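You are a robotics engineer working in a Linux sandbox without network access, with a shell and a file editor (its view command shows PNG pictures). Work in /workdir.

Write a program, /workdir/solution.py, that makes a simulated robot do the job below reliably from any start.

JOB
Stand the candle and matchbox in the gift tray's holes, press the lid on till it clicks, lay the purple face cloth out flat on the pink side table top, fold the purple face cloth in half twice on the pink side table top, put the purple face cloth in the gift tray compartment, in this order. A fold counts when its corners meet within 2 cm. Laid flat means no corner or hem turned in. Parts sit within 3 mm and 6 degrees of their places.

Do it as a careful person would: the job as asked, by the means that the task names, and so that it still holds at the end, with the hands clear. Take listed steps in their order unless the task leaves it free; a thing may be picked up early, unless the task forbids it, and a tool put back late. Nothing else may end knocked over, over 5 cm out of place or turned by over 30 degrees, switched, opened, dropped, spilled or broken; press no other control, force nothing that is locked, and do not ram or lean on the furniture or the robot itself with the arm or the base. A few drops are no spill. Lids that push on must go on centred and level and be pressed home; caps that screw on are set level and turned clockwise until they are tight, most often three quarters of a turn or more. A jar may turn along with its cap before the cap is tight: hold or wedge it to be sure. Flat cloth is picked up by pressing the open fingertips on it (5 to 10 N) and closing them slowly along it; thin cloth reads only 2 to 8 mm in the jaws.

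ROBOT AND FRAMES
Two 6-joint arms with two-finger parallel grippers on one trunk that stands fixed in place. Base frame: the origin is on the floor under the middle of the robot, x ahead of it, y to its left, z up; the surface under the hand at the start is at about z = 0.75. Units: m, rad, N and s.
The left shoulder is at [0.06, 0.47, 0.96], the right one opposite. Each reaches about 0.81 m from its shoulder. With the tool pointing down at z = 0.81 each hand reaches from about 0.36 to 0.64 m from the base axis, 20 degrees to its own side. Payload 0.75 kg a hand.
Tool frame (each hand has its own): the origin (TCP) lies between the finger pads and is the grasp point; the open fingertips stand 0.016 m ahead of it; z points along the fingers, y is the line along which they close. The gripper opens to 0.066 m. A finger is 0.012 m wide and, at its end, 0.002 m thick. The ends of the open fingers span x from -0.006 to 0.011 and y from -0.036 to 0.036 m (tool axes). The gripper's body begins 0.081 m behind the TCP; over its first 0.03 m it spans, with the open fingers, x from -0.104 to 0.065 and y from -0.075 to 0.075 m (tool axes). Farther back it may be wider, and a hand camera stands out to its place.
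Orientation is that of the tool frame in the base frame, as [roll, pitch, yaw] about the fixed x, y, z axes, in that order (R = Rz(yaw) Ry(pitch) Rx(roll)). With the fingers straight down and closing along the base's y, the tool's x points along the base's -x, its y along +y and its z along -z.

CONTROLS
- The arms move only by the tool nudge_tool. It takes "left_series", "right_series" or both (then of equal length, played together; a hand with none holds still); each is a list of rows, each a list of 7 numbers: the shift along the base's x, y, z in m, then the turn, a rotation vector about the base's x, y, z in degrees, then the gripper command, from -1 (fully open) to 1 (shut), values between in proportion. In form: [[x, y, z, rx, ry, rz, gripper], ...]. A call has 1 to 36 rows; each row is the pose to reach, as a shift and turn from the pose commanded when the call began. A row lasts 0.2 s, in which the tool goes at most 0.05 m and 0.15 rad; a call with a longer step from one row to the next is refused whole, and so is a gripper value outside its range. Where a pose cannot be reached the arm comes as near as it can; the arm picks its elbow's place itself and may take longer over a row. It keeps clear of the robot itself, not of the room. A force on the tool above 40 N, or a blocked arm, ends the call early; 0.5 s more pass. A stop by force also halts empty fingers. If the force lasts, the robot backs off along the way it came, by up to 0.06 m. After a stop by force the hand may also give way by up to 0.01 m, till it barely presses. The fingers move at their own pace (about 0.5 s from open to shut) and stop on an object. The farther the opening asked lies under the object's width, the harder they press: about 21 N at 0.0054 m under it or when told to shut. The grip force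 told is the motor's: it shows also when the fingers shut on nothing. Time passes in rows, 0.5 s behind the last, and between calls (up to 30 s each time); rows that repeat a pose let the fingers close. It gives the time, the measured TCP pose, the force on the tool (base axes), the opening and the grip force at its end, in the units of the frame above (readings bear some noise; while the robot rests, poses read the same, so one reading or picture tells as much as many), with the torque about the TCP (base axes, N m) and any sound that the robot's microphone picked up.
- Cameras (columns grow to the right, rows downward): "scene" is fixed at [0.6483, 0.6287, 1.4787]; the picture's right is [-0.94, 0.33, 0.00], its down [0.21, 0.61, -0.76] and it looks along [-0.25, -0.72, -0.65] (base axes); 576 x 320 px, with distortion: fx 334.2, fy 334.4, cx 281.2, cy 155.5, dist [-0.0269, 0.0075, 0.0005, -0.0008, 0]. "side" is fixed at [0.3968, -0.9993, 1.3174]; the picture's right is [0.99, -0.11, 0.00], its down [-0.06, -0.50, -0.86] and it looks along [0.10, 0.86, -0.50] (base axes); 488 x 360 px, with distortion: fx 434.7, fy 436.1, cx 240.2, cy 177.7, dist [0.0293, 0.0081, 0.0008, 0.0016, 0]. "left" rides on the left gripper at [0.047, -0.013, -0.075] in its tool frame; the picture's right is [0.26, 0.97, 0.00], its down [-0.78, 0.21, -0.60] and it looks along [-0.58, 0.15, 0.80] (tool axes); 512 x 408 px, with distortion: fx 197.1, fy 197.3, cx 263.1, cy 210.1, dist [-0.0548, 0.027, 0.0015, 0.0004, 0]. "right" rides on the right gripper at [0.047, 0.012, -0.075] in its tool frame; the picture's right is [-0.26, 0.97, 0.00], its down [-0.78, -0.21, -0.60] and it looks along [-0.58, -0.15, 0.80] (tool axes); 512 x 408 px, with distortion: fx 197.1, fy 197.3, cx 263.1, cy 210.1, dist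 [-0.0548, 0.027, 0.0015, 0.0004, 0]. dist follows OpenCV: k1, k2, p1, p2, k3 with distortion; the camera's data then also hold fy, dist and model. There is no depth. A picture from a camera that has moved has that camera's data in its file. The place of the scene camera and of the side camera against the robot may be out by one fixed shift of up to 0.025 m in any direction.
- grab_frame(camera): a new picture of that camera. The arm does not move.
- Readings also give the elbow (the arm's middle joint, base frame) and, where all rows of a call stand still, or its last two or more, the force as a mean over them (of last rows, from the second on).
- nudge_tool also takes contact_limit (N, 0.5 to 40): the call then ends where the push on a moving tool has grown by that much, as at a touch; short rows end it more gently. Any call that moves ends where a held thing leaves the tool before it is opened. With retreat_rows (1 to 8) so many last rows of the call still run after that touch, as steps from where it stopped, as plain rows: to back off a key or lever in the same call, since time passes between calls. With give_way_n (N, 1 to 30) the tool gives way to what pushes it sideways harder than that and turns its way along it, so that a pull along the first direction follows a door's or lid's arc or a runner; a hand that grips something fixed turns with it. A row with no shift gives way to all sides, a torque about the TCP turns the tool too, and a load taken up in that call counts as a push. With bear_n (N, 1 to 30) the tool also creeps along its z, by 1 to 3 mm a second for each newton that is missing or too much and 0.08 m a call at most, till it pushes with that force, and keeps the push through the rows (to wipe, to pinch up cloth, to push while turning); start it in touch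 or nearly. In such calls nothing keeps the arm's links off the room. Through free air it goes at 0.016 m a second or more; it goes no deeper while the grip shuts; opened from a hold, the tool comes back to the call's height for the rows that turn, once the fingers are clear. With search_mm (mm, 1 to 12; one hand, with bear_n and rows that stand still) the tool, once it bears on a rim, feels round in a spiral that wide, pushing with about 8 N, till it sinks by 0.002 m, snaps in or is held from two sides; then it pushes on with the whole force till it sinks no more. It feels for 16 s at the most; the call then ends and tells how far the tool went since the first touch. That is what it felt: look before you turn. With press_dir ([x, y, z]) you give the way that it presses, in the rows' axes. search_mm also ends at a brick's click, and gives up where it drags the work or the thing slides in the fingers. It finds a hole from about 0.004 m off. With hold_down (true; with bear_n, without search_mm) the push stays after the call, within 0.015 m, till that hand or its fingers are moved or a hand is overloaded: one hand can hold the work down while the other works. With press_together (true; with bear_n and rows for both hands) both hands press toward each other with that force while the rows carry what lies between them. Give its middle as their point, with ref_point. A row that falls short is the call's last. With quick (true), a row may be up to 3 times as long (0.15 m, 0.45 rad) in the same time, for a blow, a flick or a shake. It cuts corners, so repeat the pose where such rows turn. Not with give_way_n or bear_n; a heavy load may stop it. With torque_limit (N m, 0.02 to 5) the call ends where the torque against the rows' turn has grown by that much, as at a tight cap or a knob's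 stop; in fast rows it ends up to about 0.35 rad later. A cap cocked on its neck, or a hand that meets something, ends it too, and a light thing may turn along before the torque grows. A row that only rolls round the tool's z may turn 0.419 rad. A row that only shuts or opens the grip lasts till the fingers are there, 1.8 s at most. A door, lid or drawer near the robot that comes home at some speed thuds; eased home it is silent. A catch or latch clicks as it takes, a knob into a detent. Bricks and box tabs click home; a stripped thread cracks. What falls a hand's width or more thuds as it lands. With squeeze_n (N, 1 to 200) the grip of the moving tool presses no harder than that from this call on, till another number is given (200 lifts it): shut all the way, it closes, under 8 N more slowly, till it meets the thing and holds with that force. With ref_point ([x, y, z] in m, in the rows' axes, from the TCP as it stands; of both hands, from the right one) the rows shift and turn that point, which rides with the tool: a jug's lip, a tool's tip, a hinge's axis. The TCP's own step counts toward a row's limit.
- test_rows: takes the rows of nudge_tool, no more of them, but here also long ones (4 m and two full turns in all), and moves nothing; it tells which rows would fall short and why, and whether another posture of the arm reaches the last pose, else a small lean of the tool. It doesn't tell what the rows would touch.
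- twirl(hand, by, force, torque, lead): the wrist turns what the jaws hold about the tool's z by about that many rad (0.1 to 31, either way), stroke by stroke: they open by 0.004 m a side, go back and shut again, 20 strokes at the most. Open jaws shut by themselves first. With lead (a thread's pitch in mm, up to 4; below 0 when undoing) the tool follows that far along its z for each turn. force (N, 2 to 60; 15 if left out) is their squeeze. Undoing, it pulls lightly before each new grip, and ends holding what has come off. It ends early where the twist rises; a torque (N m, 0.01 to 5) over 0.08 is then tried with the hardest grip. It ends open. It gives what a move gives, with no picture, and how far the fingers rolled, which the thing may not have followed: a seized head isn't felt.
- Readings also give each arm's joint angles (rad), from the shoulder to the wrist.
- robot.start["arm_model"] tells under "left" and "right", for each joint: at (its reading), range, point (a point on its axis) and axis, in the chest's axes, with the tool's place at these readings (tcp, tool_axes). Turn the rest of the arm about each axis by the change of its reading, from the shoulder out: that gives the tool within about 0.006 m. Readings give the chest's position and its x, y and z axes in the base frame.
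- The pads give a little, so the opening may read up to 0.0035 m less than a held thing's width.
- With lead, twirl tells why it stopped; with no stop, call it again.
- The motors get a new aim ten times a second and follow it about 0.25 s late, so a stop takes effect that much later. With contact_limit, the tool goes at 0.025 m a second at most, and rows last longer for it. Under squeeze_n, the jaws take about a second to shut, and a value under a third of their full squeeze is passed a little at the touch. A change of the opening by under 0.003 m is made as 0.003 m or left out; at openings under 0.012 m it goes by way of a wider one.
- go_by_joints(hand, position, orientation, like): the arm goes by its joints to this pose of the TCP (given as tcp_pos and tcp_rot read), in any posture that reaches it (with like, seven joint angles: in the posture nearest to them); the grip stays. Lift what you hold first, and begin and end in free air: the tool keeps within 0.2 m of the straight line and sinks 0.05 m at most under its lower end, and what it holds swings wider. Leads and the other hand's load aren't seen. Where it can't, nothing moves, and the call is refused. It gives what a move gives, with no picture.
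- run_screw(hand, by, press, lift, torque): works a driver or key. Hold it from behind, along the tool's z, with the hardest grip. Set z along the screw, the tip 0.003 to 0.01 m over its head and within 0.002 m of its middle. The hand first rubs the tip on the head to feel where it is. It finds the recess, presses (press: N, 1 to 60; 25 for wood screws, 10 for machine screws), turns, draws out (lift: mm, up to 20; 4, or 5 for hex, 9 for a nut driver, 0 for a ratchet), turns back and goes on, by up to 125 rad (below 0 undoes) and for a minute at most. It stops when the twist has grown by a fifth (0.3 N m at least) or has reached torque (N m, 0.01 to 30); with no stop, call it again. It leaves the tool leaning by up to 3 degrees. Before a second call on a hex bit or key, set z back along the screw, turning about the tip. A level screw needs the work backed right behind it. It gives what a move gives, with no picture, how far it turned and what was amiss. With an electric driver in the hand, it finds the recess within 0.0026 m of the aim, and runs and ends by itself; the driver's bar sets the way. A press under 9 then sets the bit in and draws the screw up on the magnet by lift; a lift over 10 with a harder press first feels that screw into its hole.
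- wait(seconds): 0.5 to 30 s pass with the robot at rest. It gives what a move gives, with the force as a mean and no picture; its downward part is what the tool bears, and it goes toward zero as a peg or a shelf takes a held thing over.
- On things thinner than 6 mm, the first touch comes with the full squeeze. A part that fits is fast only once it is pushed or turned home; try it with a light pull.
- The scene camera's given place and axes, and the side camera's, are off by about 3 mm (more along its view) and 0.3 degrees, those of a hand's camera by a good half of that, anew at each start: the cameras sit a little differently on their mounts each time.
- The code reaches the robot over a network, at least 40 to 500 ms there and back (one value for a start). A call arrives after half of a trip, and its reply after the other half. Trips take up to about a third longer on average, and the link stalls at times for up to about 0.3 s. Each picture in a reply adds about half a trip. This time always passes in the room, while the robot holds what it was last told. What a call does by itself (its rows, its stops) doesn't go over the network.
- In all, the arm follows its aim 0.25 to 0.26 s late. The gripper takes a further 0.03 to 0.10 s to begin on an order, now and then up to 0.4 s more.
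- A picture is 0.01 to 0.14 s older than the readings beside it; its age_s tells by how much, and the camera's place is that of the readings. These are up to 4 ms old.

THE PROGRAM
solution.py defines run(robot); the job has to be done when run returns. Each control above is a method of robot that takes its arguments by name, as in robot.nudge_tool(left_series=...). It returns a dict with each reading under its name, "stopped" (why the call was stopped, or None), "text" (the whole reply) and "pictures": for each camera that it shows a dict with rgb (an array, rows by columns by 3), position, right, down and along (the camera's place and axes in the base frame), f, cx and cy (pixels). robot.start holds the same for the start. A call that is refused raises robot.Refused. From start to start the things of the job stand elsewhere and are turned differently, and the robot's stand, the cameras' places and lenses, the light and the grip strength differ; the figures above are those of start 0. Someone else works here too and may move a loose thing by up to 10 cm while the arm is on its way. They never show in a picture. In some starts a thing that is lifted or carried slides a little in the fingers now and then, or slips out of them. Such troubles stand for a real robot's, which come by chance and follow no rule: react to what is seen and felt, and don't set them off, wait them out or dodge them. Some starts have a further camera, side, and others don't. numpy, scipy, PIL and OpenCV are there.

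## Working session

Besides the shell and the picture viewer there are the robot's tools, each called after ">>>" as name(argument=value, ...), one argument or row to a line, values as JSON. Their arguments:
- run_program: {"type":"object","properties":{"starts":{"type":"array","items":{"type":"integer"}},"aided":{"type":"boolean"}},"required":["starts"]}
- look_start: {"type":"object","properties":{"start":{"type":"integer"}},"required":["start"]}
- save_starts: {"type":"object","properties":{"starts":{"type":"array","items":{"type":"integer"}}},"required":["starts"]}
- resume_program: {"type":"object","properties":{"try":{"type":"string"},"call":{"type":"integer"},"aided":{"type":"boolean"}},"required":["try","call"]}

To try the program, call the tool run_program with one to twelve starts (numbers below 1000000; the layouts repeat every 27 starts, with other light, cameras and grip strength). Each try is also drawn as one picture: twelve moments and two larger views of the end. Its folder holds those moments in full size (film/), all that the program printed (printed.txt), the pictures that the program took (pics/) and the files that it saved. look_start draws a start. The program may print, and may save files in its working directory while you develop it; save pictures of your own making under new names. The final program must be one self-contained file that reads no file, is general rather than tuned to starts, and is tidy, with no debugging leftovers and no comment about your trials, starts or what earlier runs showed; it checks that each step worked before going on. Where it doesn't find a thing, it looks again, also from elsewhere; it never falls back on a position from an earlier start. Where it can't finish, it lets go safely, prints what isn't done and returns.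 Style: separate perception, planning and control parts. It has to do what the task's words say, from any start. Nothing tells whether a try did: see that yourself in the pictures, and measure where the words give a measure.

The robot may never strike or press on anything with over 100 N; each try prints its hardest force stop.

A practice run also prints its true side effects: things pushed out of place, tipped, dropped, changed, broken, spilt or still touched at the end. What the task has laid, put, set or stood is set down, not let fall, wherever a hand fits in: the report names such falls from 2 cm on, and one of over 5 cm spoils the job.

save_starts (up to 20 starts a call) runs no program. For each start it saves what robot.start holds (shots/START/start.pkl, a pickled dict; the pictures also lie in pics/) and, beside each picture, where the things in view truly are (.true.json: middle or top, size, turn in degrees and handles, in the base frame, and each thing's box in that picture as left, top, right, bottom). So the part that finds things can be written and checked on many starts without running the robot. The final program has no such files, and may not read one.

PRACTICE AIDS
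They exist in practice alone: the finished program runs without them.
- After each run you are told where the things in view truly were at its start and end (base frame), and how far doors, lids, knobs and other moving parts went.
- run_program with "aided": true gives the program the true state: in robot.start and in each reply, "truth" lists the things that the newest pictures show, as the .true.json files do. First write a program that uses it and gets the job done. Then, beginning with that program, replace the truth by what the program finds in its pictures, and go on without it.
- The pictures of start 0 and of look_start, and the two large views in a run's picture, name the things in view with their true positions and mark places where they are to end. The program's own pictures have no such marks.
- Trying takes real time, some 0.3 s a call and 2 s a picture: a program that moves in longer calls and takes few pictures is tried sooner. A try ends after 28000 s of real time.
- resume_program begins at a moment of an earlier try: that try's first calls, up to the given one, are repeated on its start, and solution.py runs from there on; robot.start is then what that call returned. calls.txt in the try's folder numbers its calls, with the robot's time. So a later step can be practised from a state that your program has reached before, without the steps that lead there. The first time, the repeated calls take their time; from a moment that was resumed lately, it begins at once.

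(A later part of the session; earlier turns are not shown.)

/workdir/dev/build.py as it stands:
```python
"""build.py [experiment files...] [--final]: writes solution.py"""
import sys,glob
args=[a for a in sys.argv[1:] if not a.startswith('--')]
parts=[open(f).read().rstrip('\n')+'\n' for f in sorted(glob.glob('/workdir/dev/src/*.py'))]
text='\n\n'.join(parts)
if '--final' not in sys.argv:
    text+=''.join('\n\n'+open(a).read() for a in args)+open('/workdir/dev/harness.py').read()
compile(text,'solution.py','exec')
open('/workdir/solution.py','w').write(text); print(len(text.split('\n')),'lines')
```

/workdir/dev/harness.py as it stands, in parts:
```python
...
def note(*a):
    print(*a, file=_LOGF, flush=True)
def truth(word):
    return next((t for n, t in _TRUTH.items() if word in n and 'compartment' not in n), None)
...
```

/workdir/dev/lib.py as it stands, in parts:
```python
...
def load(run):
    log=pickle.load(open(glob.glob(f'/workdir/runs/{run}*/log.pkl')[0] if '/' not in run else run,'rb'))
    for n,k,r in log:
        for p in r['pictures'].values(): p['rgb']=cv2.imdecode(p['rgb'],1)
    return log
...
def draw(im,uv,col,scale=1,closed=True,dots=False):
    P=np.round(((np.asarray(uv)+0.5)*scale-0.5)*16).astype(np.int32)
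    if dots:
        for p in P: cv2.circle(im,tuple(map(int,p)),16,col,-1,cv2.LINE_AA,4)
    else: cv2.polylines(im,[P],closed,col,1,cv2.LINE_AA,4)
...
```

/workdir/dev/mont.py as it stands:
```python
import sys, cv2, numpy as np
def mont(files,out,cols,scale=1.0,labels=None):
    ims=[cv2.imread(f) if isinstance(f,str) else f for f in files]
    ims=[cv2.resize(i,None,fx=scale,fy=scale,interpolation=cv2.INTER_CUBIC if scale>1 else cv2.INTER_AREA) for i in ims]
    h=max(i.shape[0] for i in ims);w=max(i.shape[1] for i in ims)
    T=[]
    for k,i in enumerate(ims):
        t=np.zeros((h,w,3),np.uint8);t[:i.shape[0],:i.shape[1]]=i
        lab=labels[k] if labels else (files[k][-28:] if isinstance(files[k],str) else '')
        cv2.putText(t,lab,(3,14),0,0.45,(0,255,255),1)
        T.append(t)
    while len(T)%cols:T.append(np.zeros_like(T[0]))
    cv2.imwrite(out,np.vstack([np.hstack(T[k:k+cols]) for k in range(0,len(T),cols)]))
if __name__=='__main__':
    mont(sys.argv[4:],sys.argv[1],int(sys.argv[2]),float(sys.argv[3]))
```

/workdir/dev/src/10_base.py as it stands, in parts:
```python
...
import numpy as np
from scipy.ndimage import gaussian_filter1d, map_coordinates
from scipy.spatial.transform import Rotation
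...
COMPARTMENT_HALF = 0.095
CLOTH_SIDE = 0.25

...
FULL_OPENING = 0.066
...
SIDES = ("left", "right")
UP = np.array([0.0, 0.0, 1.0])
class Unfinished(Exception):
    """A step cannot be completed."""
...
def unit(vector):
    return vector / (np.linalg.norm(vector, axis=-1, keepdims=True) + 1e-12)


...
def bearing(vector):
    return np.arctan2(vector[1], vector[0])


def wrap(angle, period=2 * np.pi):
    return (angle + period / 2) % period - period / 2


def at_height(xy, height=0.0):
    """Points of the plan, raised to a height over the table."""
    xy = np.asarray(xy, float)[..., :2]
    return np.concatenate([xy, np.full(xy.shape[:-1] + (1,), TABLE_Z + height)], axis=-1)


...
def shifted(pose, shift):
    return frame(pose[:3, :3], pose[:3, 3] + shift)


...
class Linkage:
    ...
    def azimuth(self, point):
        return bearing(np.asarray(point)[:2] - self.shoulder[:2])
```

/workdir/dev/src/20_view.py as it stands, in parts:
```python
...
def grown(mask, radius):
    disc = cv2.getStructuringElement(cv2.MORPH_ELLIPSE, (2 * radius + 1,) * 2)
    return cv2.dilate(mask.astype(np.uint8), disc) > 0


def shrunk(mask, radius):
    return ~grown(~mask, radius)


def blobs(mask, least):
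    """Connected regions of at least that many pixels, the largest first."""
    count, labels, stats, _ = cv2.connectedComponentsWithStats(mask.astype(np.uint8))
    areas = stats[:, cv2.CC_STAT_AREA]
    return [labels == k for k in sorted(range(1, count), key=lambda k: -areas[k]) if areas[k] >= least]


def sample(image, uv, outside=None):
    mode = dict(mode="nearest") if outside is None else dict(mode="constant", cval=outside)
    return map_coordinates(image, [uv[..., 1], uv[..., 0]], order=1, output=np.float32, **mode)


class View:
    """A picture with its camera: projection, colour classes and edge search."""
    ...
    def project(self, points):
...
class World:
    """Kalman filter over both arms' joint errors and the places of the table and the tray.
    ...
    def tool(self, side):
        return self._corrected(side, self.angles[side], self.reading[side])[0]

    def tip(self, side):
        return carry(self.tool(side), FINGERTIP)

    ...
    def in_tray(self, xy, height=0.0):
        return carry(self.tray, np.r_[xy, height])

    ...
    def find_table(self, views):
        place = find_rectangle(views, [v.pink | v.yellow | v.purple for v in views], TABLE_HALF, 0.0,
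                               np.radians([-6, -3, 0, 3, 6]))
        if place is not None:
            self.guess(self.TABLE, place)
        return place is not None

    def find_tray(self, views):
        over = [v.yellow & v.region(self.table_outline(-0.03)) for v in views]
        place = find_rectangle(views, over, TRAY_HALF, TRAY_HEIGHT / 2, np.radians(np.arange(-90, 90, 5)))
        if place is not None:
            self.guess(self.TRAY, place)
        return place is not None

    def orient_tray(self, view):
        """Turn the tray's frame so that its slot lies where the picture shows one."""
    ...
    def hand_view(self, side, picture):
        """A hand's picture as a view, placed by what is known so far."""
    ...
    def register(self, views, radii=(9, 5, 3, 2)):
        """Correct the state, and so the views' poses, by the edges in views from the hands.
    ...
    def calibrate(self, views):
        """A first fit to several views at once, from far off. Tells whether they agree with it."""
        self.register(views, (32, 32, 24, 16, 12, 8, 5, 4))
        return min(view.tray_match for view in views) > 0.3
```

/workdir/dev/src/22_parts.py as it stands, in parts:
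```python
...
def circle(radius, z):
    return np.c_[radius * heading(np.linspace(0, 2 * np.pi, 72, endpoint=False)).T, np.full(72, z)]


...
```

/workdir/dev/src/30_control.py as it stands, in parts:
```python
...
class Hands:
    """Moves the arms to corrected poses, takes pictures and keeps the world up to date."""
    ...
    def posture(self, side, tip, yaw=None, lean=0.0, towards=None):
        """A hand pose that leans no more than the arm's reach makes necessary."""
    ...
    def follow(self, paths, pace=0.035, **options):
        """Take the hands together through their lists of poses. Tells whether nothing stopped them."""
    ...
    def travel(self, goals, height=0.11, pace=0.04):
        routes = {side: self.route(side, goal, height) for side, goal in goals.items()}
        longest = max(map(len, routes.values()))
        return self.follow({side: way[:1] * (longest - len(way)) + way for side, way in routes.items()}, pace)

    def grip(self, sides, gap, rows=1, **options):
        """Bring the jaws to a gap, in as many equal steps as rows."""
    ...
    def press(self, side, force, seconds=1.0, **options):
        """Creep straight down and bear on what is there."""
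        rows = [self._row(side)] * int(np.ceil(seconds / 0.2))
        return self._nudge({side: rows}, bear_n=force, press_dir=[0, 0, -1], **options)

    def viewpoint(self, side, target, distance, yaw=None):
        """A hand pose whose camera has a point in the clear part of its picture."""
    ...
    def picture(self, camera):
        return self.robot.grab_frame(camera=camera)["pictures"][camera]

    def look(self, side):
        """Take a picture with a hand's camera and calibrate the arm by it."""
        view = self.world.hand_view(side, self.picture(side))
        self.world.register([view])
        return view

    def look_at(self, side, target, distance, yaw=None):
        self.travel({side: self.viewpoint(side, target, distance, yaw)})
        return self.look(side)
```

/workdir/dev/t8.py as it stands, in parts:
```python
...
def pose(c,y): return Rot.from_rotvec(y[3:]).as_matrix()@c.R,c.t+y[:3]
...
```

```bash
cd /workdir; cat > dev/src/24_cloth.py <<'EOF'
@dataclass
class Corner:
    """A corner of the cloth's outline, with the straight runs that leave it."""

    point: np.ndarray
    runs: np.ndarray
    doubt: float

    @property
    def inward(self):
        return unit(unit(self.runs).sum(axis=0))


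class Outline:
    """The cloth as seen from above, put together from views."""

    CELL, REACH = 0.001, 0.33

    def __init__(self, views, near, height=CLOTH_THICKNESS):
        self.origin = np.asarray(near)[:2] - self.REACH
        span = np.arange(0, 2 * self.REACH, self.CELL)
        grid = at_height(self.origin + np.stack(np.meshgrid(span, span), axis=-1), height)
        cover, self.light = np.full((2,) + grid.shape[:2], 2.0)
        for view in views:
            uv = view.project(grid)
            seen = sample(view.hidden | shrunk(view.dark & ~view.purple, 2), uv, outside=1) == 0
            cover = np.where(seen, np.minimum(cover, sample(view.purple, uv)), cover)
            self.light = np.where(seen, sample(view.colour[2], uv), self.light)
        found = blobs(grown(shrunk((cover > 0.5) & (cover < 2), 1), 1), 400)
        self.area, self.corners, self.whole = 0.0, [], False
        if not found:
            return
        contour = max(cv2.findContours(np.uint8(found[0]), cv2.RETR_EXTERNAL, cv2.CHAIN_APPROX_NONE)[0], key=len)
        self.area = cv2.contourArea(contour) * self.CELL ** 2
        ring = np.r_[contour[:, 0], contour[:1, 0]].astype(float)
        way = np.r_[0, np.cumsum(np.linalg.norm(np.diff(ring, axis=0), axis=1))]
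        ring = np.transpose([np.interp(np.arange(0, way[-1]), way, values) for values in ring.T])
        self.cut = sample(grown(cover == 2, 4), ring, outside=1) > 0
        self.whole = self.cut.mean() < 0.02
        self.points = self.origin + self.CELL * gaussian_filter1d(ring, 1.0, axis=0, mode="wrap")
        self.middle = self.origin + self.CELL * np.argwhere(found[0]).mean(axis=0)[::-1]
        self.corners = sorted(self._find_corners(), key=lambda corner: corner.doubt)

    def _find_corners(self):
        ahead, behind = (unit(np.roll(self.points, step, axis=0) - self.points) for step in (-16, 16))
        convex = ahead[:, 0] * behind[:, 1] < ahead[:, 1] * behind[:, 0]
        sharpness = np.where(convex, np.sum(ahead * behind, axis=1), -1)
        peaks = (sharpness > -0.65) & (sharpness == maximum_filter1d(sharpness, 25, mode="wrap"))
        for index in np.flatnonzero(peaks):
            points, cut = np.roll(self.points, -index, axis=0), np.roll(self.cut, -index)
            if not cut[np.arange(-15, 15)].any():
                yield self._corner(points, cut)

    def _corner(self, points, cut):
        """The corner at the first point of an outline, and how much it differs from a cloth's own."""
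        lines, bends = [], []
        for side in (points, points[::-1]):
            middle = side[6:34].mean(axis=0)
            _, spread, axes = np.linalg.svd(side[6:34] - middle)
            lines.append((middle, axes[0] * np.sign(axes[0] @ (middle - points[0]))))
            bends.append(spread[1] / np.sqrt(28))
        (first, along), (second, other) = lines
        point = first + along * np.linalg.lstsq(np.c_[along, -other], second - first, rcond=None)[0][0]
        blunt = np.linalg.norm(points - point, axis=1).min()
        point = point if blunt < 0.006 else points[0]
        runs = []
        for side, (middle, direction) in zip((points, points[::-1]), lines):
            offsets = side[6:300] - point
            astray = np.abs(offsets @ [-direction[1], direction[0]]) > 0.003 + 0.12 * (offsets @ direction)
            runs.append(direction * max(0.01, offsets[np.argmax(np.r_[astray[1:], True])] @ direction))
        inside = point + np.mgrid[0.006:0.04:0.002, 0.006:0.04:0.002].reshape(2, -1).T @ [along, other]
        shading = np.std(sample(self.light, (inside - self.origin) / self.CELL))
        skew = abs(np.arcsin(along @ other))
        doubt = skew / 0.2 + blunt / 0.003 + sum(bends) / 0.001 + shading / 0.08
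        corner = Corner(point, np.array(runs), doubt)
        corner.features = [np.arcsin(along @ other), blunt, *bends, shading, *np.linalg.norm(runs, axis=1)]
        return corner
EOF
sed -i 's/^from scipy.ndimage import gaussian_filter1d, map_coordinates/from scipy.ndimage import gaussian_filter1d, map_coordinates, maximum_filter1d/; s/^CLOTH_SIDE = 0.25/CLOTH_SIDE = 0.25\nCLOTH_THICKNESS = 0.004/' dev/src/10_base.py
cat >> dev/lib.py <<'EOF'
def plan_image(views,near,reach=0.25,cell=0.001,height=0.004):
    """Rectified picture, x up and y to the left; returns it and a function from plan to pixels."""
    span=np.arange(reach,-reach,-cell); X,Y=np.meshgrid(near[0]+span,near[1]+span,indexing='ij')
    grid=at_height(np.stack([X,Y],-1),height); im=np.zeros(X.shape+(3,),np.uint8)
    for v in views:
        uv=v.project(grid).astype(np.float32); seen=sample(v.hidden,uv,outside=1)==0
        im[seen]=cv2.remap(np.ascontiguousarray(v.rgb[...,::-1]),uv[...,0],uv[...,1],cv2.INTER_CUBIC)[seen]
    return im,lambda p:((np.array(near[:2])+reach-np.asarray(p)[...,:2])/cell)[...,::-1]
def show_outline(views,o,near,true=None,reach=0.22,cell=0.00125):
    im,f=plan_image(views,near,reach,cell)
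    if o.area:
        for c in o.corners:
            col=(0,255,0) if c.doubt<3.5 else (0,255,255) if c.doubt<5.5 else (0,0,255)
            draw(im,f(np.array([c.point+unit(c.runs[0])*0.02,c.point,c.point+unit(c.runs[1])*0.02])),col,closed=False)
            cv2.putText(im,'%.1f'%c.doubt,tuple(np.int32(f(c.point-c.inward*0.018))+[-10,4]),0,0.4,col,1)
    if true is not None:
        for k,p in enumerate(true): cv2.circle(im,tuple(np.int32(np.round(f(p)))),3,(255,255,255),1); cv2.putText(im,str(k),tuple(np.int32(f(p))+[4,-4]),0,0.35,(255,255,255),1)
    return im
EOF
cat > dev/xlib.py <<'EOF'
def startup(robot):
    w = World(robot.start); hands = Hands(robot, w); s = robot.start
    first = [w.hand_view(h, s['pictures'][h]) for h in SIDES]
    views = [View(s['pictures']['scene'])] + first
    w.find_table(views); w.find_tray(views)
    hands.travel({'left': hands.viewpoint('left', w.in_tray([0, 0.12]), 0.33), 'right': hands.viewpoint('right', w.in_tray([0.0, -0.2]), 0.4)})
    second = [w.hand_view(h, hands.picture(h)) for h in SIDES]
    note('calibrate', w.calibrate(first + second))
    for v in second: w.register([v])
    note('orient', w.orient_tray(second[1]), w.state[30:], truth('tray'))
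    hands.travel({'left': hands.posture('left', np.array([0.38, 0.33, 0.98])), 'right': hands.viewpoint('right', w.in_tray([0.17, -0.02]), 0.4)})
    hands.look('right'); note(w.state[30:])
    return w, hands
DATA = []
def cloth_truth(hands=None, tag='', cam='scene'):
    if hands: hands.picture(cam)
    c = truth('cloth')
    note('CLOTH', tag, c['lies_open'], c['top_z'], c['own_corners'])
    return np.array(c['own_corners'])
def keep(tag, views, near):
    c = truth('cloth')
    DATA.append((tag, [dict(rgb=cv2.imencode('.png', v.rgb)[1], pose=v.pose, focal=v.focal, centre=v.centre, dist=v.distortion, hidden=np.packbits(v.hidden)) for v in views], np.array(near), c))
    _pk.dump(DATA, open('data.pkl', 'wb'))
EOF
cat >> dev/lib.py <<'EOF'
def load_data(pattern):
    out=[]
    for f in sorted(glob.glob(f'/workdir/runs/{pattern}/data.pkl')):
        for i,(tag,vs,near,c) in enumerate(pickle.load(open(f,'rb'))):
            out.append((f.split('/')[-2].replace('_start','s')+f' {i} {tag}',vs,near,c))
    return out
def unpack(vs):
    out=[]
    for d in vs:
        P=d['pose']; v=View(dict(rgb=cv2.imdecode(d['rgb'],1),right=P[:3,0],down=P[:3,1],along=P[:3,2],position=P[:3,3],f=d['focal'][0],fy=d['focal'][1],cx=d['centre'][0],cy=d['centre'][1],dist=d['dist']))
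        v.hidden=np.unpackbits(d['hidden'])[:v.hidden.size].reshape(v.hidden.shape)>0; out.append(v)
    return out
EOF
cat > dev/show.py <<'EOF'
"""show.py PATTERN [cols] [first] [last] [tagfilter]: rectified cloth pictures with corners"""
exec(open('/workdir/dev/lib.py').read())
a=sys.argv[1:]+[None]*5
D=load_data(a[0])
if a[4]: D=[d for d in D if any(t in d[0] for t in a[4].split(','))]
D=D[int(a[2] or 0):int(a[3] or 99)]
ims=[];L=[]
for tag,vs,near,c in D:
    V=unpack(vs); o=Outline(V,near)
    ims.append(show_outline(V,o,o.middle if o.area else near,np.array(c['own_corners']),0.2,0.0014)); L.append(f"{tag} {c['lies_open']}")
mont(ims,'/workdir/dev/m.png',int(a[1] or 5),1.0,L); print(len(ims))
EOF
cat > dev/e4.py <<'EOF'
def pinch(hands, side, xy, yaw=None, gap=0.03, height=0.09, rows=4, force=7):
    w = hands.world
    hands.gap[side] = gap
    g = hands.posture(side, at_height(xy, 0.003), yaw)
    hands.travel({side: shifted(g, UP * 0.035)}, height)
    hands.follow({side: [shifted(g, UP * 0.012), g]}, 0.008); a = w.tip(side) - at_height(xy)
    hands.press(side, force, 1.0); b = w.tip(side) - at_height(xy)
    r = hands.grip([side], 0, rows, bear_n=force, press_dir=[0, 0, -1]); c = w.tip(side) - at_height(xy)
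    w0 = w.opening[side], r[side + '_finger_force']
    hands.grip([side], 0)
    hands.follow({side: [shifted(w.tool(side), UP * 0.05)]}, 0.015)
    note('PINCH', side, np.round(a * 1e3), np.round(b * 1e3), np.round(c * 1e3), w0, w.opening[side])
    return w.opening[side] > 0.002
def run(robot):
    w, hands = startup(robot); H = 'right'
    for k in range(3):
        near = cloth_truth(hands).mean(0); hands.gap[H] = FULL_OPENING
        v = hands.look_at(H, at_height(near), 0.36); o = Outline([v], near); keep('start', [v], near)
        c = o.corners[0]
        if pinch(hands, H, c.point + 0.03 * c.inward): break
    t = w.tip(H); yaw = w.linkage[H].azimuth(t)
    rel = wrap(bearing(c.inward) - yaw); note('REL', rel)
    hands.follow({H: [hands.posture(H, at_height([0.45, -0.45], 0.38), yaw)]})
    spot = w.in_tray([0.01, 0.29])
    a = w.linkage[H].azimuth([0.5, 0.1])
    hands.follow({H: [hands.posture(H, at_height([0.4, -0.1], 0.42), a)], 'left': [hands.viewpoint('left', spot + [0, 0.12, 0], 0.4, -1.2)]})
    for spin in (0, 0.8, 1.6, 2.4, 1.2, 0, -0.8, -1.6, -2.4):
        P = lambda p, z: hands.posture(H, at_height(p, z), a + spin, towards=a)
        hands.follow({H: [P([0.4, -0.02], 0.3), P([0.46, 0.08], 0.38), P([0.5, 0.13], 0.345)]}); cloth_truth(hands, 'over')
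        hands.follow({H: [P([0.47, 0.09], 0.29), P([0.40, 0.01], 0.16), P([0.32, -0.07], 0.07)]}, 0.02)
        v = hands.look('left'); cloth_truth(); keep('%.0f' % np.degrees(wrap(spin + rel)), [v], spot)
EOF
python3 dev/build.py dev/xlib.py dev/e4.py
```

```text
1050 lines
```

>>> run_program(
  starts=[2,5],
  aided=true,
)

```text
start 2: the program ran to its end; ended at 123 s after 61 calls; force stops 0; side effects: face cloth is still touched; picture: runs/008_start2/film.png
truly, at the start (base frame, m): lavender tin candle middle [0.577, -0.106, 0.776], turned 156.0 degrees; teal matchbox middle [0.417, -0.405, 0.768], turned 165.0 degrees; gold tin lid middle [0.588, -0.258, 0.758], turned 160.0 degrees; purple face cloth middle [0.511, -0.474, 0.771], its own corners [[0.517, -0.407, 0.753], [0.452, -0.481, 0.753], [0.551, -0.613, 0.753], [0.572, -0.386, 0.754]], 33% lying open; pink side table top top [0.533, -0.058, 0.75], turned -90.0 degrees; gift tray compartment top [0.412, -0.141, 0.755], turned -90.0 degrees; wooden gift tray middle [0.412, -0.18, 0.762], turned -90.0 degrees; toy frog middle [0.702, 0.053, 0.814], turned -104.0 degrees; toy mouse middle [0.708, 0.104, 0.803], turned -104.0 degrees; toy crab middle [0.698, 0.176, 0.797], turned -98.0 degrees; toy duck middle [0.71, 0.138, 0.792], turned -98.0 degrees; toy lamb middle [0.698, 0.212, 0.796], turned -98.0 degrees; toy owl middle [0.762, 0.051, 0.846], turned -104.0 degrees; toy pig middle [0.761, 0.099, 0.847], turned -104.0 degrees; pink bauble middle [0.655, 0.28, 0.785], turned -90.0 degrees; clear display stand middle [0.734, 0.126, 0.783], turned -90.0 degrees
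truly, at the end (base frame, m): lavender tin candle middle [0.577, -0.106, 0.776], turned 156.0 degrees; teal matchbox middle [0.417, -0.405, 0.768], turned 165.0 degrees; gold tin lid middle [0.588, -0.258, 0.758], turned 160.0 degrees; purple face cloth middle [0.418, 0.036, 0.769], its own corners [[0.457, 0.131, 0.753], [0.422, 0.072, 0.753], [0.321, -0.099, 0.803], [0.531, -0.019, 0.756]], 43% lying open; pink side table top top [0.533, -0.058, 0.75], turned -90.0 degrees; gift tray compartment top [0.412, -0.141, 0.755], turned -90.0 degrees; wooden gift tray middle [0.412, -0.18, 0.762], turned -90.0 degrees; pink bauble middle [0.655, 0.28, 0.785], turned -90.0 degrees; clear craft case lid middle [0.681, 0.341, 0.82], turned to -0.0 degrees (shut 0.0, open 170.0); bright pink case lid middle [0.718, 0.296, 0.847], turned to 0.0 degrees (shut 0.0, open 170.0); toy lamb middle [0.698, 0.212, 0.796], turned -98.0 degrees; clear craft case middle [0.694, 0.341, 0.82], turned -90.0 degrees; toy crab middle [0.698, 0.176, 0.797], turned -98.0 degrees; boxed eraser middle [0.656, 0.356, 0.782], turned -94.0 degrees; bright pink case middle [0.73, 0.296, 0.846], turned -90.0 degrees; snow globe middle [0.67, 0.475, 0.894], turned -90.0 degrees
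truly, parts that move: pink table drawer slides from 0 (shut) to 210 (open) mm: 0 at the start, 0 to 0 on the way, 0 at the end; clear craft case lid turns from 0 (shut) to 170 (open) degrees: -0 at the start, -0 to -0 on the way, -0 at the end; upper organiser drawer slides from 0 (shut) to 62 (open) mm: 0 at the start, 0 to 0 on the way, 0 at the end; bright pink case lid turns from 0 (shut) to 170 (open) degrees: 0 at the start, 0 to 0 on the way, 0 at the end; pale pink case lid turns from 0 (shut) to 170 (open) degrees: 0 at the start, 0 to 0 on the way, 0 at the end
calls 61 real 253

start 5: the program ran to its end; ended at 123 s after 52 calls; force stops 0; side effects: none; picture: runs/008_start5/film.png
truly, at the start (base frame, m): lavender tin candle middle [0.611, -0.149, 0.776], turned -18.0 degrees; teal matchbox middle [0.462, -0.452, 0.768], turned -38.0 degrees; gold tin lid middle [0.596, -0.263, 0.758], turned -99.0 degrees; purple face cloth middle [0.589, -0.503, 0.773], its own corners [[0.588, -0.426, 0.753], [0.544, -0.511, 0.753], [0.623, -0.64, 0.753], [0.658, -0.42, 0.754]], 32% lying open; pink side table top top [0.533, -0.058, 0.75], turned -90.0 degrees; gift tray compartment top [0.412, -0.141, 0.755], turned -90.0 degrees; wooden gift tray middle [0.412, -0.18, 0.762], turned -90.0 degrees
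truly, at the end (base frame, m): lavender tin candle middle [0.611, -0.149, 0.776], turned -18.0 degrees; teal matchbox middle [0.46, -0.452, 0.768], turned -37.0 degrees; gold tin lid middle [0.596, -0.263, 0.758], turned -99.0 degrees; purple face cloth middle [0.464, 0.056, 0.768], its own corners [[0.402, 0.024, 0.753], [0.535, 0.141, 0.759], [0.385, 0.109, 0.754], [0.323, 0.006, 0.753]], 33% lying open; pink side table top top [0.533, -0.058, 0.75], turned -90.0 degrees; gift tray compartment top [0.412, -0.141, 0.755], turned -90.0 degrees; wooden gift tray middle [0.412, -0.18, 0.762], turned -90.0 degrees; pink bauble middle [0.655, 0.28, 0.785], turned -90.0 degrees; clear craft case lid middle [0.681, 0.341, 0.82], turned to -0.0 degrees (shut 0.0, open 170.0); bright pink case lid middle [0.718, 0.296, 0.847], turned to 0.0 degrees (shut 0.0, open 170.0); toy lamb middle [0.698, 0.212, 0.796], turned -98.0 degrees; clear craft case middle [0.694, 0.341, 0.82], turned -90.0 degrees; bright pink case middle [0.73, 0.296, 0.846], turned -90.0 degrees; toy crab middle [0.698, 0.176, 0.797], turned -98.0 degrees; snow globe middle [0.67, 0.475, 0.894], turned -90.0 degrees; boxed eraser middle [0.656, 0.356, 0.782], turned -94.0 degrees
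truly, parts that move: pink table drawer slides from 0 (shut) to 210 (open) mm: 0 at the start, 0 to 0 on the way, 0 at the end; clear craft case lid turns from 0 (shut) to 170 (open) degrees: -0 at the start, -0 to -0 on the way, -0 at the end; bright pink case lid turns from 0 (shut) to 170 (open) degrees: 0 at the start, 0 to 0 on the way, 0 at the end; pale pink case lid turns from 0 (shut) to 170 (open) degrees: 0 at the start, 0 to 0 on the way, 0 at the end; upper organiser drawer slides from 0 (shut) to 62 (open) mm: 0 at the start, 0 to 0 on the way, 0 at the end
calls 52 real 152
```

```bash
cd /workdir; grep -hE "^(PINCH|REL)|STOP" runs/008*/trace.txt | cut -c1-220; python3 dev/show.py '008*' 5
```

```text
PINCH right [ 0. -1.  5.] [ 1. -2.  4.] [ 2. -2.  4.] (0.0, 19.4) 0.0
PINCH right [-1.  1.  4.] [-0.  1.  3.] [1. 1. 3.] (0.006, 4.2) 0.0029
REL 1.7677715723880896
PINCH right [ 2. -1.  8.] [ 2. -1.  8.] [ 3. -0.  8.] (0.007, 13.5) 0.0047
REL -2.3687268121593923
  #27 t61.9 r n20 [-144.8 -150.2 -295.5] g1.00 -> [0.3684, -0.0139, 0.8849] F[-0.6, -0.1, -0.1] w0.0 22.2  STOP stopped in row 15 (right hand): the held thing left the tool; the commanded pose is now the measured one sto
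21
```

View /workdir/dev/m.png

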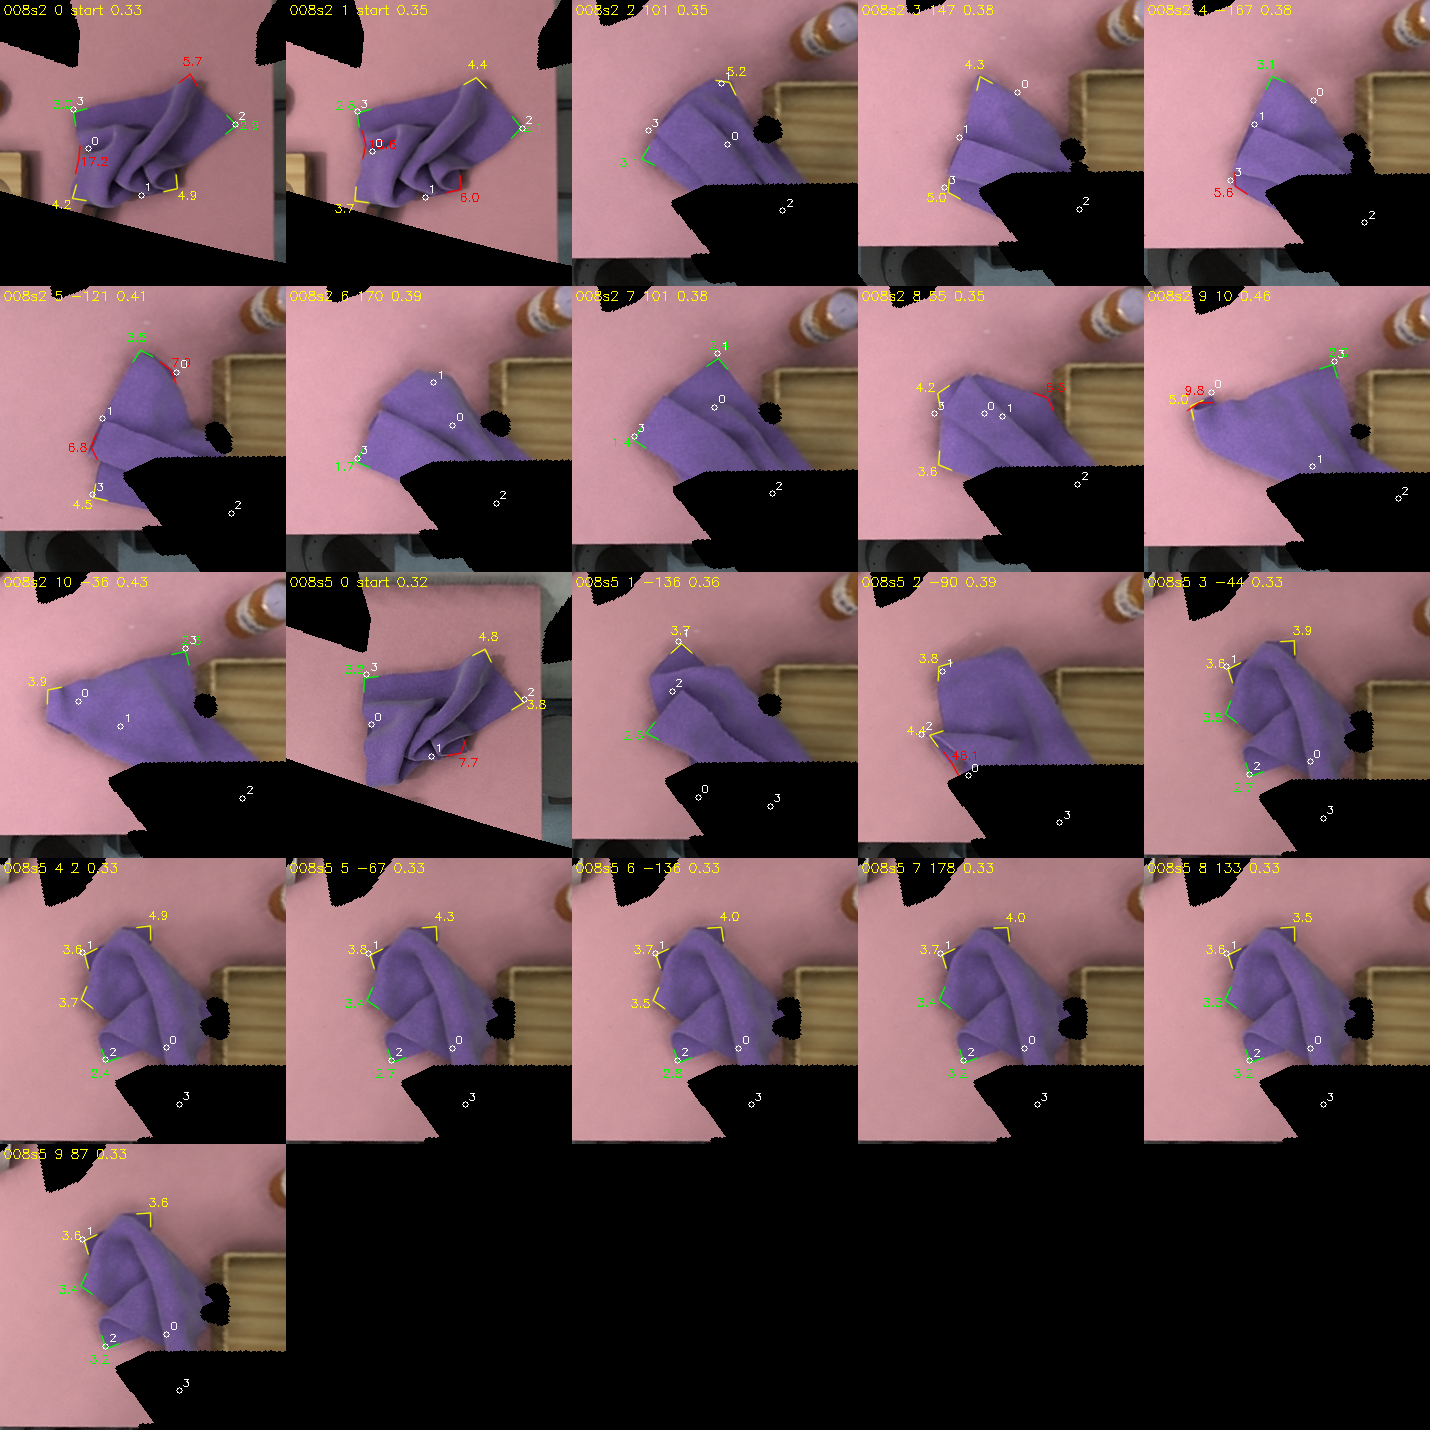

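```bash
cd /workdir; cat > dev/clib.py <<'EOF'
def pinch(hands, side, xy, yaw=None, gap=0.03, height=0.09, rows=4, force=7, lift=0.03):
    w = hands.world
    hands.gap[side] = gap
    g = hands.posture(side, at_height(xy, 0.003), yaw)
    hands.travel({side: shifted(g, UP * 0.035)}, height)
    hands.follow({side: [shifted(g, UP * 0.012), g]}, 0.008); a = w.tip(side) - at_height(xy)
    hands.press(side, force, 1.0); b = w.tip(side) - at_height(xy)
    r = hands.grip([side], 0, rows, bear_n=force, press_dir=[0, 0, -1]); c = w.tip(side) - at_height(xy)
    w0 = w.opening[side], r[side + '_finger_force']
    hands.grip([side], 0)
    hands.follow({side: [shifted(w.tool(side), UP * lift)]}, 0.015)
    note('PINCH', side, np.round(a * 1e3), np.round(b * 1e3), np.round(c * 1e3), w0, w.opening[side])
    return w.opening[side] > 0.002
def yaw_of(pose): return bearing([pose[1, 1], -pose[0, 1]])
def park(hands, side):
    return hands.posture(side, at_height([0.36, 0.38] if side == 'left' else [0.38, -0.2], 0.2))
def survey(hands, near, tag):
    hands.gap['left'] = FULL_OPENING
    v = hands.look_at('left', at_height(near), 0.42); V = [v]; o = Outline(V, near)
    if o.area and not o.whole:
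        V.append(hands.look_at('left', at_height(o.points[o.cut].mean(0)), 0.36)); o = Outline(V, near)
    keep(tag, V, near)
    return o, cloth_truth(None, tag)
def pair_pose(hands, middle, span, h, yaws={}):
    return {s: hands.posture(s, at_height(np.array(middle[:2]) + [0, sg * span / 2], h), yaws.get(s), towards=hands.world.linkage[s].azimuth(np.array(middle[:2]) + [0, sg * span / 2])) for s, sg in (('left', 1), ('right', -1))}
def both(hands, steps, pace=0.03, **o):
    return hands.follow({s: [p[s] for p in steps] for s in SIDES}, pace, **o)
def span_of(w): return np.linalg.norm(w.tip('left') - w.tip('right'))
def spread(hands, spot, probe=True):
    w = hands.world
    d = min(span_of(w), 0.2); mid = (w.tip('left') + w.tip('right')) / 2
    both(hands, [{s: hands.posture(s, w.tip(s) + UP * 0.1) for s in SIDES}, pair_pose(hands, spot + [0.03, 0, 0], d - 0.02, 0.33)])
    for k in range(16):
        hands.follow({'left': [shifted(w.tool('left'), [0, 0.012, 0])]}, 0.004); r = hands.reply
        note('STRETCH %.3f' % span_of(w), r['left_wrist_force'], r['right_wrist_force'], w.opening)
        if k == 1: f0 = np.array(r['left_wrist_force'])
        if k > 1 and r['left_wrist_force'][1] < f0[1] - 3 or min(w.opening.values()) < 0.002: break
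    cloth_truth(hands, 'taut'); 'side' in hands.robot.start['pictures'] and hands.picture('side')
    d = span_of(w) - 0.006
    P = lambda dx, h: pair_pose(hands, spot + [dx, 0, 0], d, h)
    both(hands, [P(0.19, 0.28), P(0.19, 0.24), P(0.12, 0.2), P(-0.06, 0.04), P(-0.105, 0.012)], 0.025)
    cloth_truth(hands, 'laid')
    release(hands, SIDES)
def release(hands, sides):
    w = hands.world
    hands.grip(sides, 0.03, 2)
    hands.follow({s: [shifted(w.tool(s), -0.05 * w.tool(s)[:3, 2])] for s in sides}, 0.02)
    if 'right' in sides: hands.travel({'right': park(hands, 'right')})
def bring_over(hands, spot):
    w = hands.world; H = 'right'
    for k in range(4):
        near = cloth_truth(hands).mean(0); hands.gap[H] = FULL_OPENING
        v = hands.look_at(H, at_height(near), 0.36); o = Outline([v], near)
        c = o.corners[0]
        if pinch(hands, H, c.point + 0.03 * c.inward): break
    a = w.linkage[H].azimuth([0.5, 0.1])
    P = lambda p, z: hands.posture(H, at_height(p, z), a)
    hands.follow({H: [hands.posture(H, at_height([0.45, -0.45], 0.38)), P([0.4, -0.1], 0.42), P([0.5, 0.15], 0.345)]})
    hands.follow({H: [P([0.47, 0.12], 0.29), P([0.40, 0.06], 0.14), P([0.33, 0.0], 0.015)]}, 0.02)
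    release(hands, [H])
def true_flatten(hands, spot):
    w = hands.world
    for it in range(6):
        o, T = survey(hands, spot, 'survey')
        if truth('cloth')['lies_open'] > 0.95: return o
        best = (-9, None)
        for a in o.corners:
            for b in o.corners:
                ia, ib = (np.argmin(np.linalg.norm(T[:, :2] - c.point, axis=1)) for c in (a, b))
                ea, eb = np.linalg.norm(T[ia, :2] - a.point), np.linalg.norm(T[ib, :2] - b.point)
                if np.linalg.norm(a.point - b.point) < 0.13 or np.linalg.norm(a.point + 0.03 * a.inward - [0.06, -0.47]) > 0.71 or b.point[1] < a.point[1] - 0.03: continue
                best = max(best, ((ea < 0.015) + (eb < 0.015) * 1.0 + ((ia - ib) % 2) * 1.0 - 0.05 * (a.doubt + b.doubt), (a, b, ia, ib, ea, eb)), key=lambda t: t[0])
        if best[1] is None: raise Unfinished('no pair')
        a, b = best[1][:2]; note('PAIR', best[1][2:])
        hands.travel({'left': park(hands, 'left')})
        if all(pinch(hands, s, c.point + 0.028 * c.inward) for s, c in (('right', a), ('left', b))): spread(hands, spot)
        else: release(hands, SIDES)
EOF
cat > dev/e5.py <<'EOF'
def run(robot):
    w, hands = startup(robot)
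    spot = w.in_tray([0.005, 0.29])
    bring_over(hands, spot)
    true_flatten(hands, spot)
EOF
python3 dev/build.py dev/xlib.py dev/clib.py dev/e5.py
```

```text
1103 lines
```

>>> run_program(
  starts=[2,7],
  aided=true,
)

```text
start 2: the program ran to its end; ended at 106 s after 53 calls; force stops 0; side effects: none; picture: runs/009_start2/film.png
truly, at the start (base frame, m): lavender tin candle middle [0.577, -0.106, 0.776], turned 156.0 degrees; teal matchbox middle [0.417, -0.405, 0.768], turned 165.0 degrees; gold tin lid middle [0.588, -0.258, 0.758], turned 160.0 degrees; purple face cloth middle [0.511, -0.474, 0.771], its own corners [[0.517, -0.407, 0.753], [0.452, -0.481, 0.753], [0.551, -0.613, 0.753], [0.572, -0.386, 0.754]], 33% lying open; pink side table top top [0.533, -0.058, 0.75], turned -90.0 degrees; gift tray compartment top [0.412, -0.141, 0.755], turned -90.0 degrees; wooden gift tray middle [0.412, -0.18, 0.762], turned -90.0 degrees; toy frog middle [0.702, 0.053, 0.814], turned -104.0 degrees; toy mouse middle [0.708, 0.104, 0.803], turned -104.0 degrees; toy crab middle [0.698, 0.176, 0.797], turned -98.0 degrees; toy duck middle [0.71, 0.138, 0.792], turned -98.0 degrees; toy lamb middle [0.698, 0.212, 0.796], turned -98.0 degrees; toy owl middle [0.762, 0.051, 0.846], turned -104.0 degrees; toy pig middle [0.761, 0.099, 0.847], turned -104.0 degrees; pink bauble middle [0.655, 0.28, 0.785], turned -90.0 degrees; clear display stand middle [0.734, 0.126, 0.783], turned -90.0 degrees
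truly, at the end (base frame, m): lavender tin candle middle [0.577, -0.106, 0.776], turned 156.0 degrees; teal matchbox middle [0.417, -0.405, 0.768], turned 165.0 degrees; gold tin lid middle [0.588, -0.258, 0.758], turned 160.0 degrees; purple face cloth middle [0.406, 0.094, 0.754], its own corners [[0.533, -0.043, 0.753], [0.546, 0.226, 0.753], [0.276, 0.233, 0.757], [0.264, -0.036, 0.755]], 96% lying open; pink side table top top [0.533, -0.058, 0.75], turned -90.0 degrees; gift tray compartment top [0.412, -0.141, 0.755], turned -90.0 degrees; wooden gift tray middle [0.412, -0.18, 0.762], turned -90.0 degrees; toy frog middle [0.702, 0.053, 0.814], turned -104.0 degrees
truly, parts that move: pink table drawer slides from 0 (shut) to 210 (open) mm: 0 at the start, 0 to 0 on the way, 0 at the end; clear craft case lid turns from 0 (shut) to 170 (open) degrees: -0 at the start, -0 to -0 on the way, -0 at the end; upper organiser drawer slides from 0 (shut) to 62 (open) mm: 0 at the start, 0 to 0 on the way, 0 at the end; bright pink case lid turns from 0 (shut) to 170 (open) degrees: 0 at the start, 0 to 0 on the way, 0 at the end; tweezers leaf turns from 6 (shut) to 0 (open) degrees: -0 at the start, -0 to -0 on the way, -0 at the end; pale pink case lid turns from 0 (shut) to 170 (open) degrees: 0 at the start, 0 to 0 on the way, 0 at the end
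calls 53 real 188

start 7: the program ran to its end; ended at 131 s after 71 calls; force stops 0; side effects: none; picture: runs/009_start7/film.png
truly, at the start (base frame, m): lavender tin candle middle [0.57, -0.055, 0.776], turned 151.0 degrees; teal matchbox middle [0.449, -0.411, 0.768], turned -36.0 degrees; gold tin lid middle [0.591, -0.218, 0.758], turned 179.0 degrees; purple face cloth middle [0.605, -0.474, 0.771], its own corners [[0.616, -0.397, 0.758], [0.549, -0.474, 0.753], [0.606, -0.617, 0.753], [0.69, -0.402, 0.754]], 34% lying open; pink side table top top [0.533, -0.058, 0.75], turned -90.0 degrees; gift tray compartment top [0.412, -0.141, 0.755], turned -90.0 degrees; curled wax shaving middle [0.413, 0.597, 0.751], turned 50.0 degrees; curled wax shaving middle [0.41, 0.611, 0.751], turned 33.0 degrees; curled wax shaving middle [0.415, 0.586, 0.751], turned 45.0 degrees; curled wax shaving middle [0.402, 0.618, 0.751], turned 21.0 degrees; curled wax shaving middle [0.378, 0.615, 0.751], turned 53.0 degrees; curled wax shaving middle [0.421, 0.58, 0.751], turned 47.0 degrees; curled wax shaving middle [0.377, 0.579, 0.751], turned -2.0 degrees; pink glass bead middle [0.444, 0.567, 0.757], turned -50.0 degrees; curled wax shaving middle [0.405, 0.567, 0.751], turned 0.0 degrees; curled wax shaving middle [0.388, 0.568, 0.751], turned 105.0 degrees
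truly, at the end (base frame, m): lavender tin candle middle [0.57, -0.055, 0.776], turned 151.0 degrees; teal matchbox middle [0.449, -0.411, 0.768], turned -36.0 degrees; gold tin lid middle [0.591, -0.218, 0.758], turned 179.0 degrees; purple face cloth middle [0.388, 0.144, 0.752], its own corners [[0.507, 0.294, 0.753], [0.538, 0.018, 0.753], [0.262, -0.001, 0.752], [0.248, 0.267, 0.726]], 99% lying open; pink side table top top [0.533, -0.058, 0.75], turned -90.0 degrees; gift tray compartment top [0.411, -0.14, 0.755], turned -88.0 degrees; wooden gift tray middle [0.412, -0.179, 0.762], turned -88.0 degrees; toy frog middle [0.702, 0.053, 0.814], turned -104.0 degrees
truly, parts that move: pink table drawer slides from 0 (shut) to 210 (open) mm: 0 at the start, 0 to 0 on the way, 0 at the end; clear craft case lid turns from 0 (shut) to 170 (open) degrees: -0 at the start, -0 to -0 on the way, -0 at the end; upper organiser drawer slides from 0 (shut) to 62 (open) mm: 0 at the start, 0 to 0 on the way, 0 at the end; bright pink case lid turns from 0 (shut) to 170 (open) degrees: 0 at the start, 0 to 0 on the way, 0 at the end; pale pink case lid turns from 0 (shut) to 170 (open) degrees: 0 at the start, 0 to 0 on the way, 0 at the end
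calls 71 real 193
```

```bash
cd /workdir; grep -hE "^(PINCH|PAIR|STRETCH|CLOTH (taut|laid))|STOP" runs/009*/trace.txt | sed "s/{'left': //; s/'right': //" | cut -c1-170 | head -90; python3 dev/show.py '009*' 5
```

```text
PINCH right [-0. -3.  6.] [ 0. -3.  5.] [ 2. -2.  5.] (0.0055, 7.2) 0.0052
PAIR (np.int64(3), np.int64(2), np.float64(0.0026203514369890508), np.float64(0.00591751029303429))
PINCH right [3. 1. 7.] [3. 1. 7.] [4. 1. 7.] (0.007, 15.4) 0.0049
PINCH left [1. 2. 3.] [2. 1. 3.] [2. 1. 3.] (0.0073, 5.1) 0.0036
STRETCH 0.185 [8.2, -7.4, 5.0] [-6.3, -7.0, -5.0] 0.0036, 0.0049}
STRETCH 0.197 [7.8, -5.4, 4.3] [-6.4, -6.6, -3.9] 0.0036, 0.0049}
STRETCH 0.210 [7.4, -4.8, 3.8] [-5.0, -6.9, -4.0] 0.0036, 0.0049}
STRETCH 0.220 [7.9, -5.9, 3.7] [-5.7, -5.5, -3.3] 0.0036, 0.0049}
STRETCH 0.228 [7.4, -6.6, 4.7] [-3.9, -4.5, -2.9] 0.0036, 0.0049}
STRETCH 0.234 [6.5, -8.0, 3.9] [-4.8, -2.2, -2.7] 0.0036, 0.0049}
STRETCH 0.237 [6.5, -9.5, 2.7] [-4.5, -0.3, -2.9] 0.0036, 0.0052}
CLOTH taut 0.14 1.093 [[0.434, 0.031, 0.824], [0.409, 0.277, 0.869], [0.428, 0.278, 1.079], [0.421, 0.031, 1.048]]
CLOTH laid 0.89 0.78 [[0.533, -0.044, 0.753], [0.55, 0.225, 0.753], [0.294, 0.243, 0.765], [0.281, -0.02, 0.755]]
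  #14 t26.7 r n3 [ 3.9 -0.8 40.2] g1.00 -> [0.6115, -0.5921, 0.7831] F[1.2, -0.2, 0.7] w0.0 17.3  STOP stopped in row 3 (right hand): the held thing left the tool; the co
PINCH right [ 1. -1.  8.] [ 1. -1.  8.] [ 2. -1.  8.] (0.0, 17.1) 0.0
  #23 t44.6 r n3 [ 3.9 -0.8 40.1] g1.00 -> [0.6104, -0.5913, 0.7835] F[1.3, 0.4, 0.2] w0.0 26.7  STOP stopped in row 3 (right hand): the held thing left the tool; the com
PINCH right [0. 2. 8.] [1. 2. 7.] [2. 2. 8.] (0.0056, 5.2) 0.0
PINCH right [1. 0. 8.] [1. 0. 8.] [3. 2. 7.] (0.0034, 33.3) 0.0034
PAIR (np.int64(2), np.int64(3), np.float64(0.01747663213170525), np.float64(0.006146965288102709))
PINCH right [ 4.  7. 27.] [ 3.  6. 28.] [ 3.  2. 27.] (0.0028, 32.7) 0.0028
PINCH left [1. 1. 8.] [1. 1. 8.] [ 1. -2.  7.] (0.0038, 32.9) 0.0037
STRETCH 0.177 [8.3, -6.3, 4.3] [-6.5, -8.4, -3.9] 0.0037, 0.0026}
STRETCH 0.189 [8.3, -5.7, 4.5] [-6.8, -7.8, -4.5] 0.0037, 0.0026}
STRETCH 0.202 [8.0, -6.6, 4.8] [-6.7, -7.1, -3.6] 0.0037, 0.0026}
STRETCH 0.213 [8.1, -4.4, 3.8] [-5.6, -5.7, -4.3] 0.0037, 0.0026}
STRETCH 0.221 [8.0, -6.7, 3.8] [-5.9, -6.1, -4.3] 0.0037, 0.0026}
STRETCH 0.224 [8.4, -8.2, 4.0] [-0.8, 1.8, -0.4] 0.0037, 0.0026}
STRETCH 0.226 [7.9, -10.5, 3.7] [0.4, 3.8, 0.3] 0.0038, 0.0028}
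CLOTH taut 0.11 1.095 [[0.405, 0.326, 0.864], [0.426, 0.073, 0.812], [0.429, 0.023, 1.081], [0.461, 0.268, 1.072]]
CLOTH laid 0.86 0.786 [[0.507, 0.295, 0.753], [0.548, 0.019, 0.753], [0.296, -0.015, 0.786], [0.332, 0.225, 0.758]]
4
```

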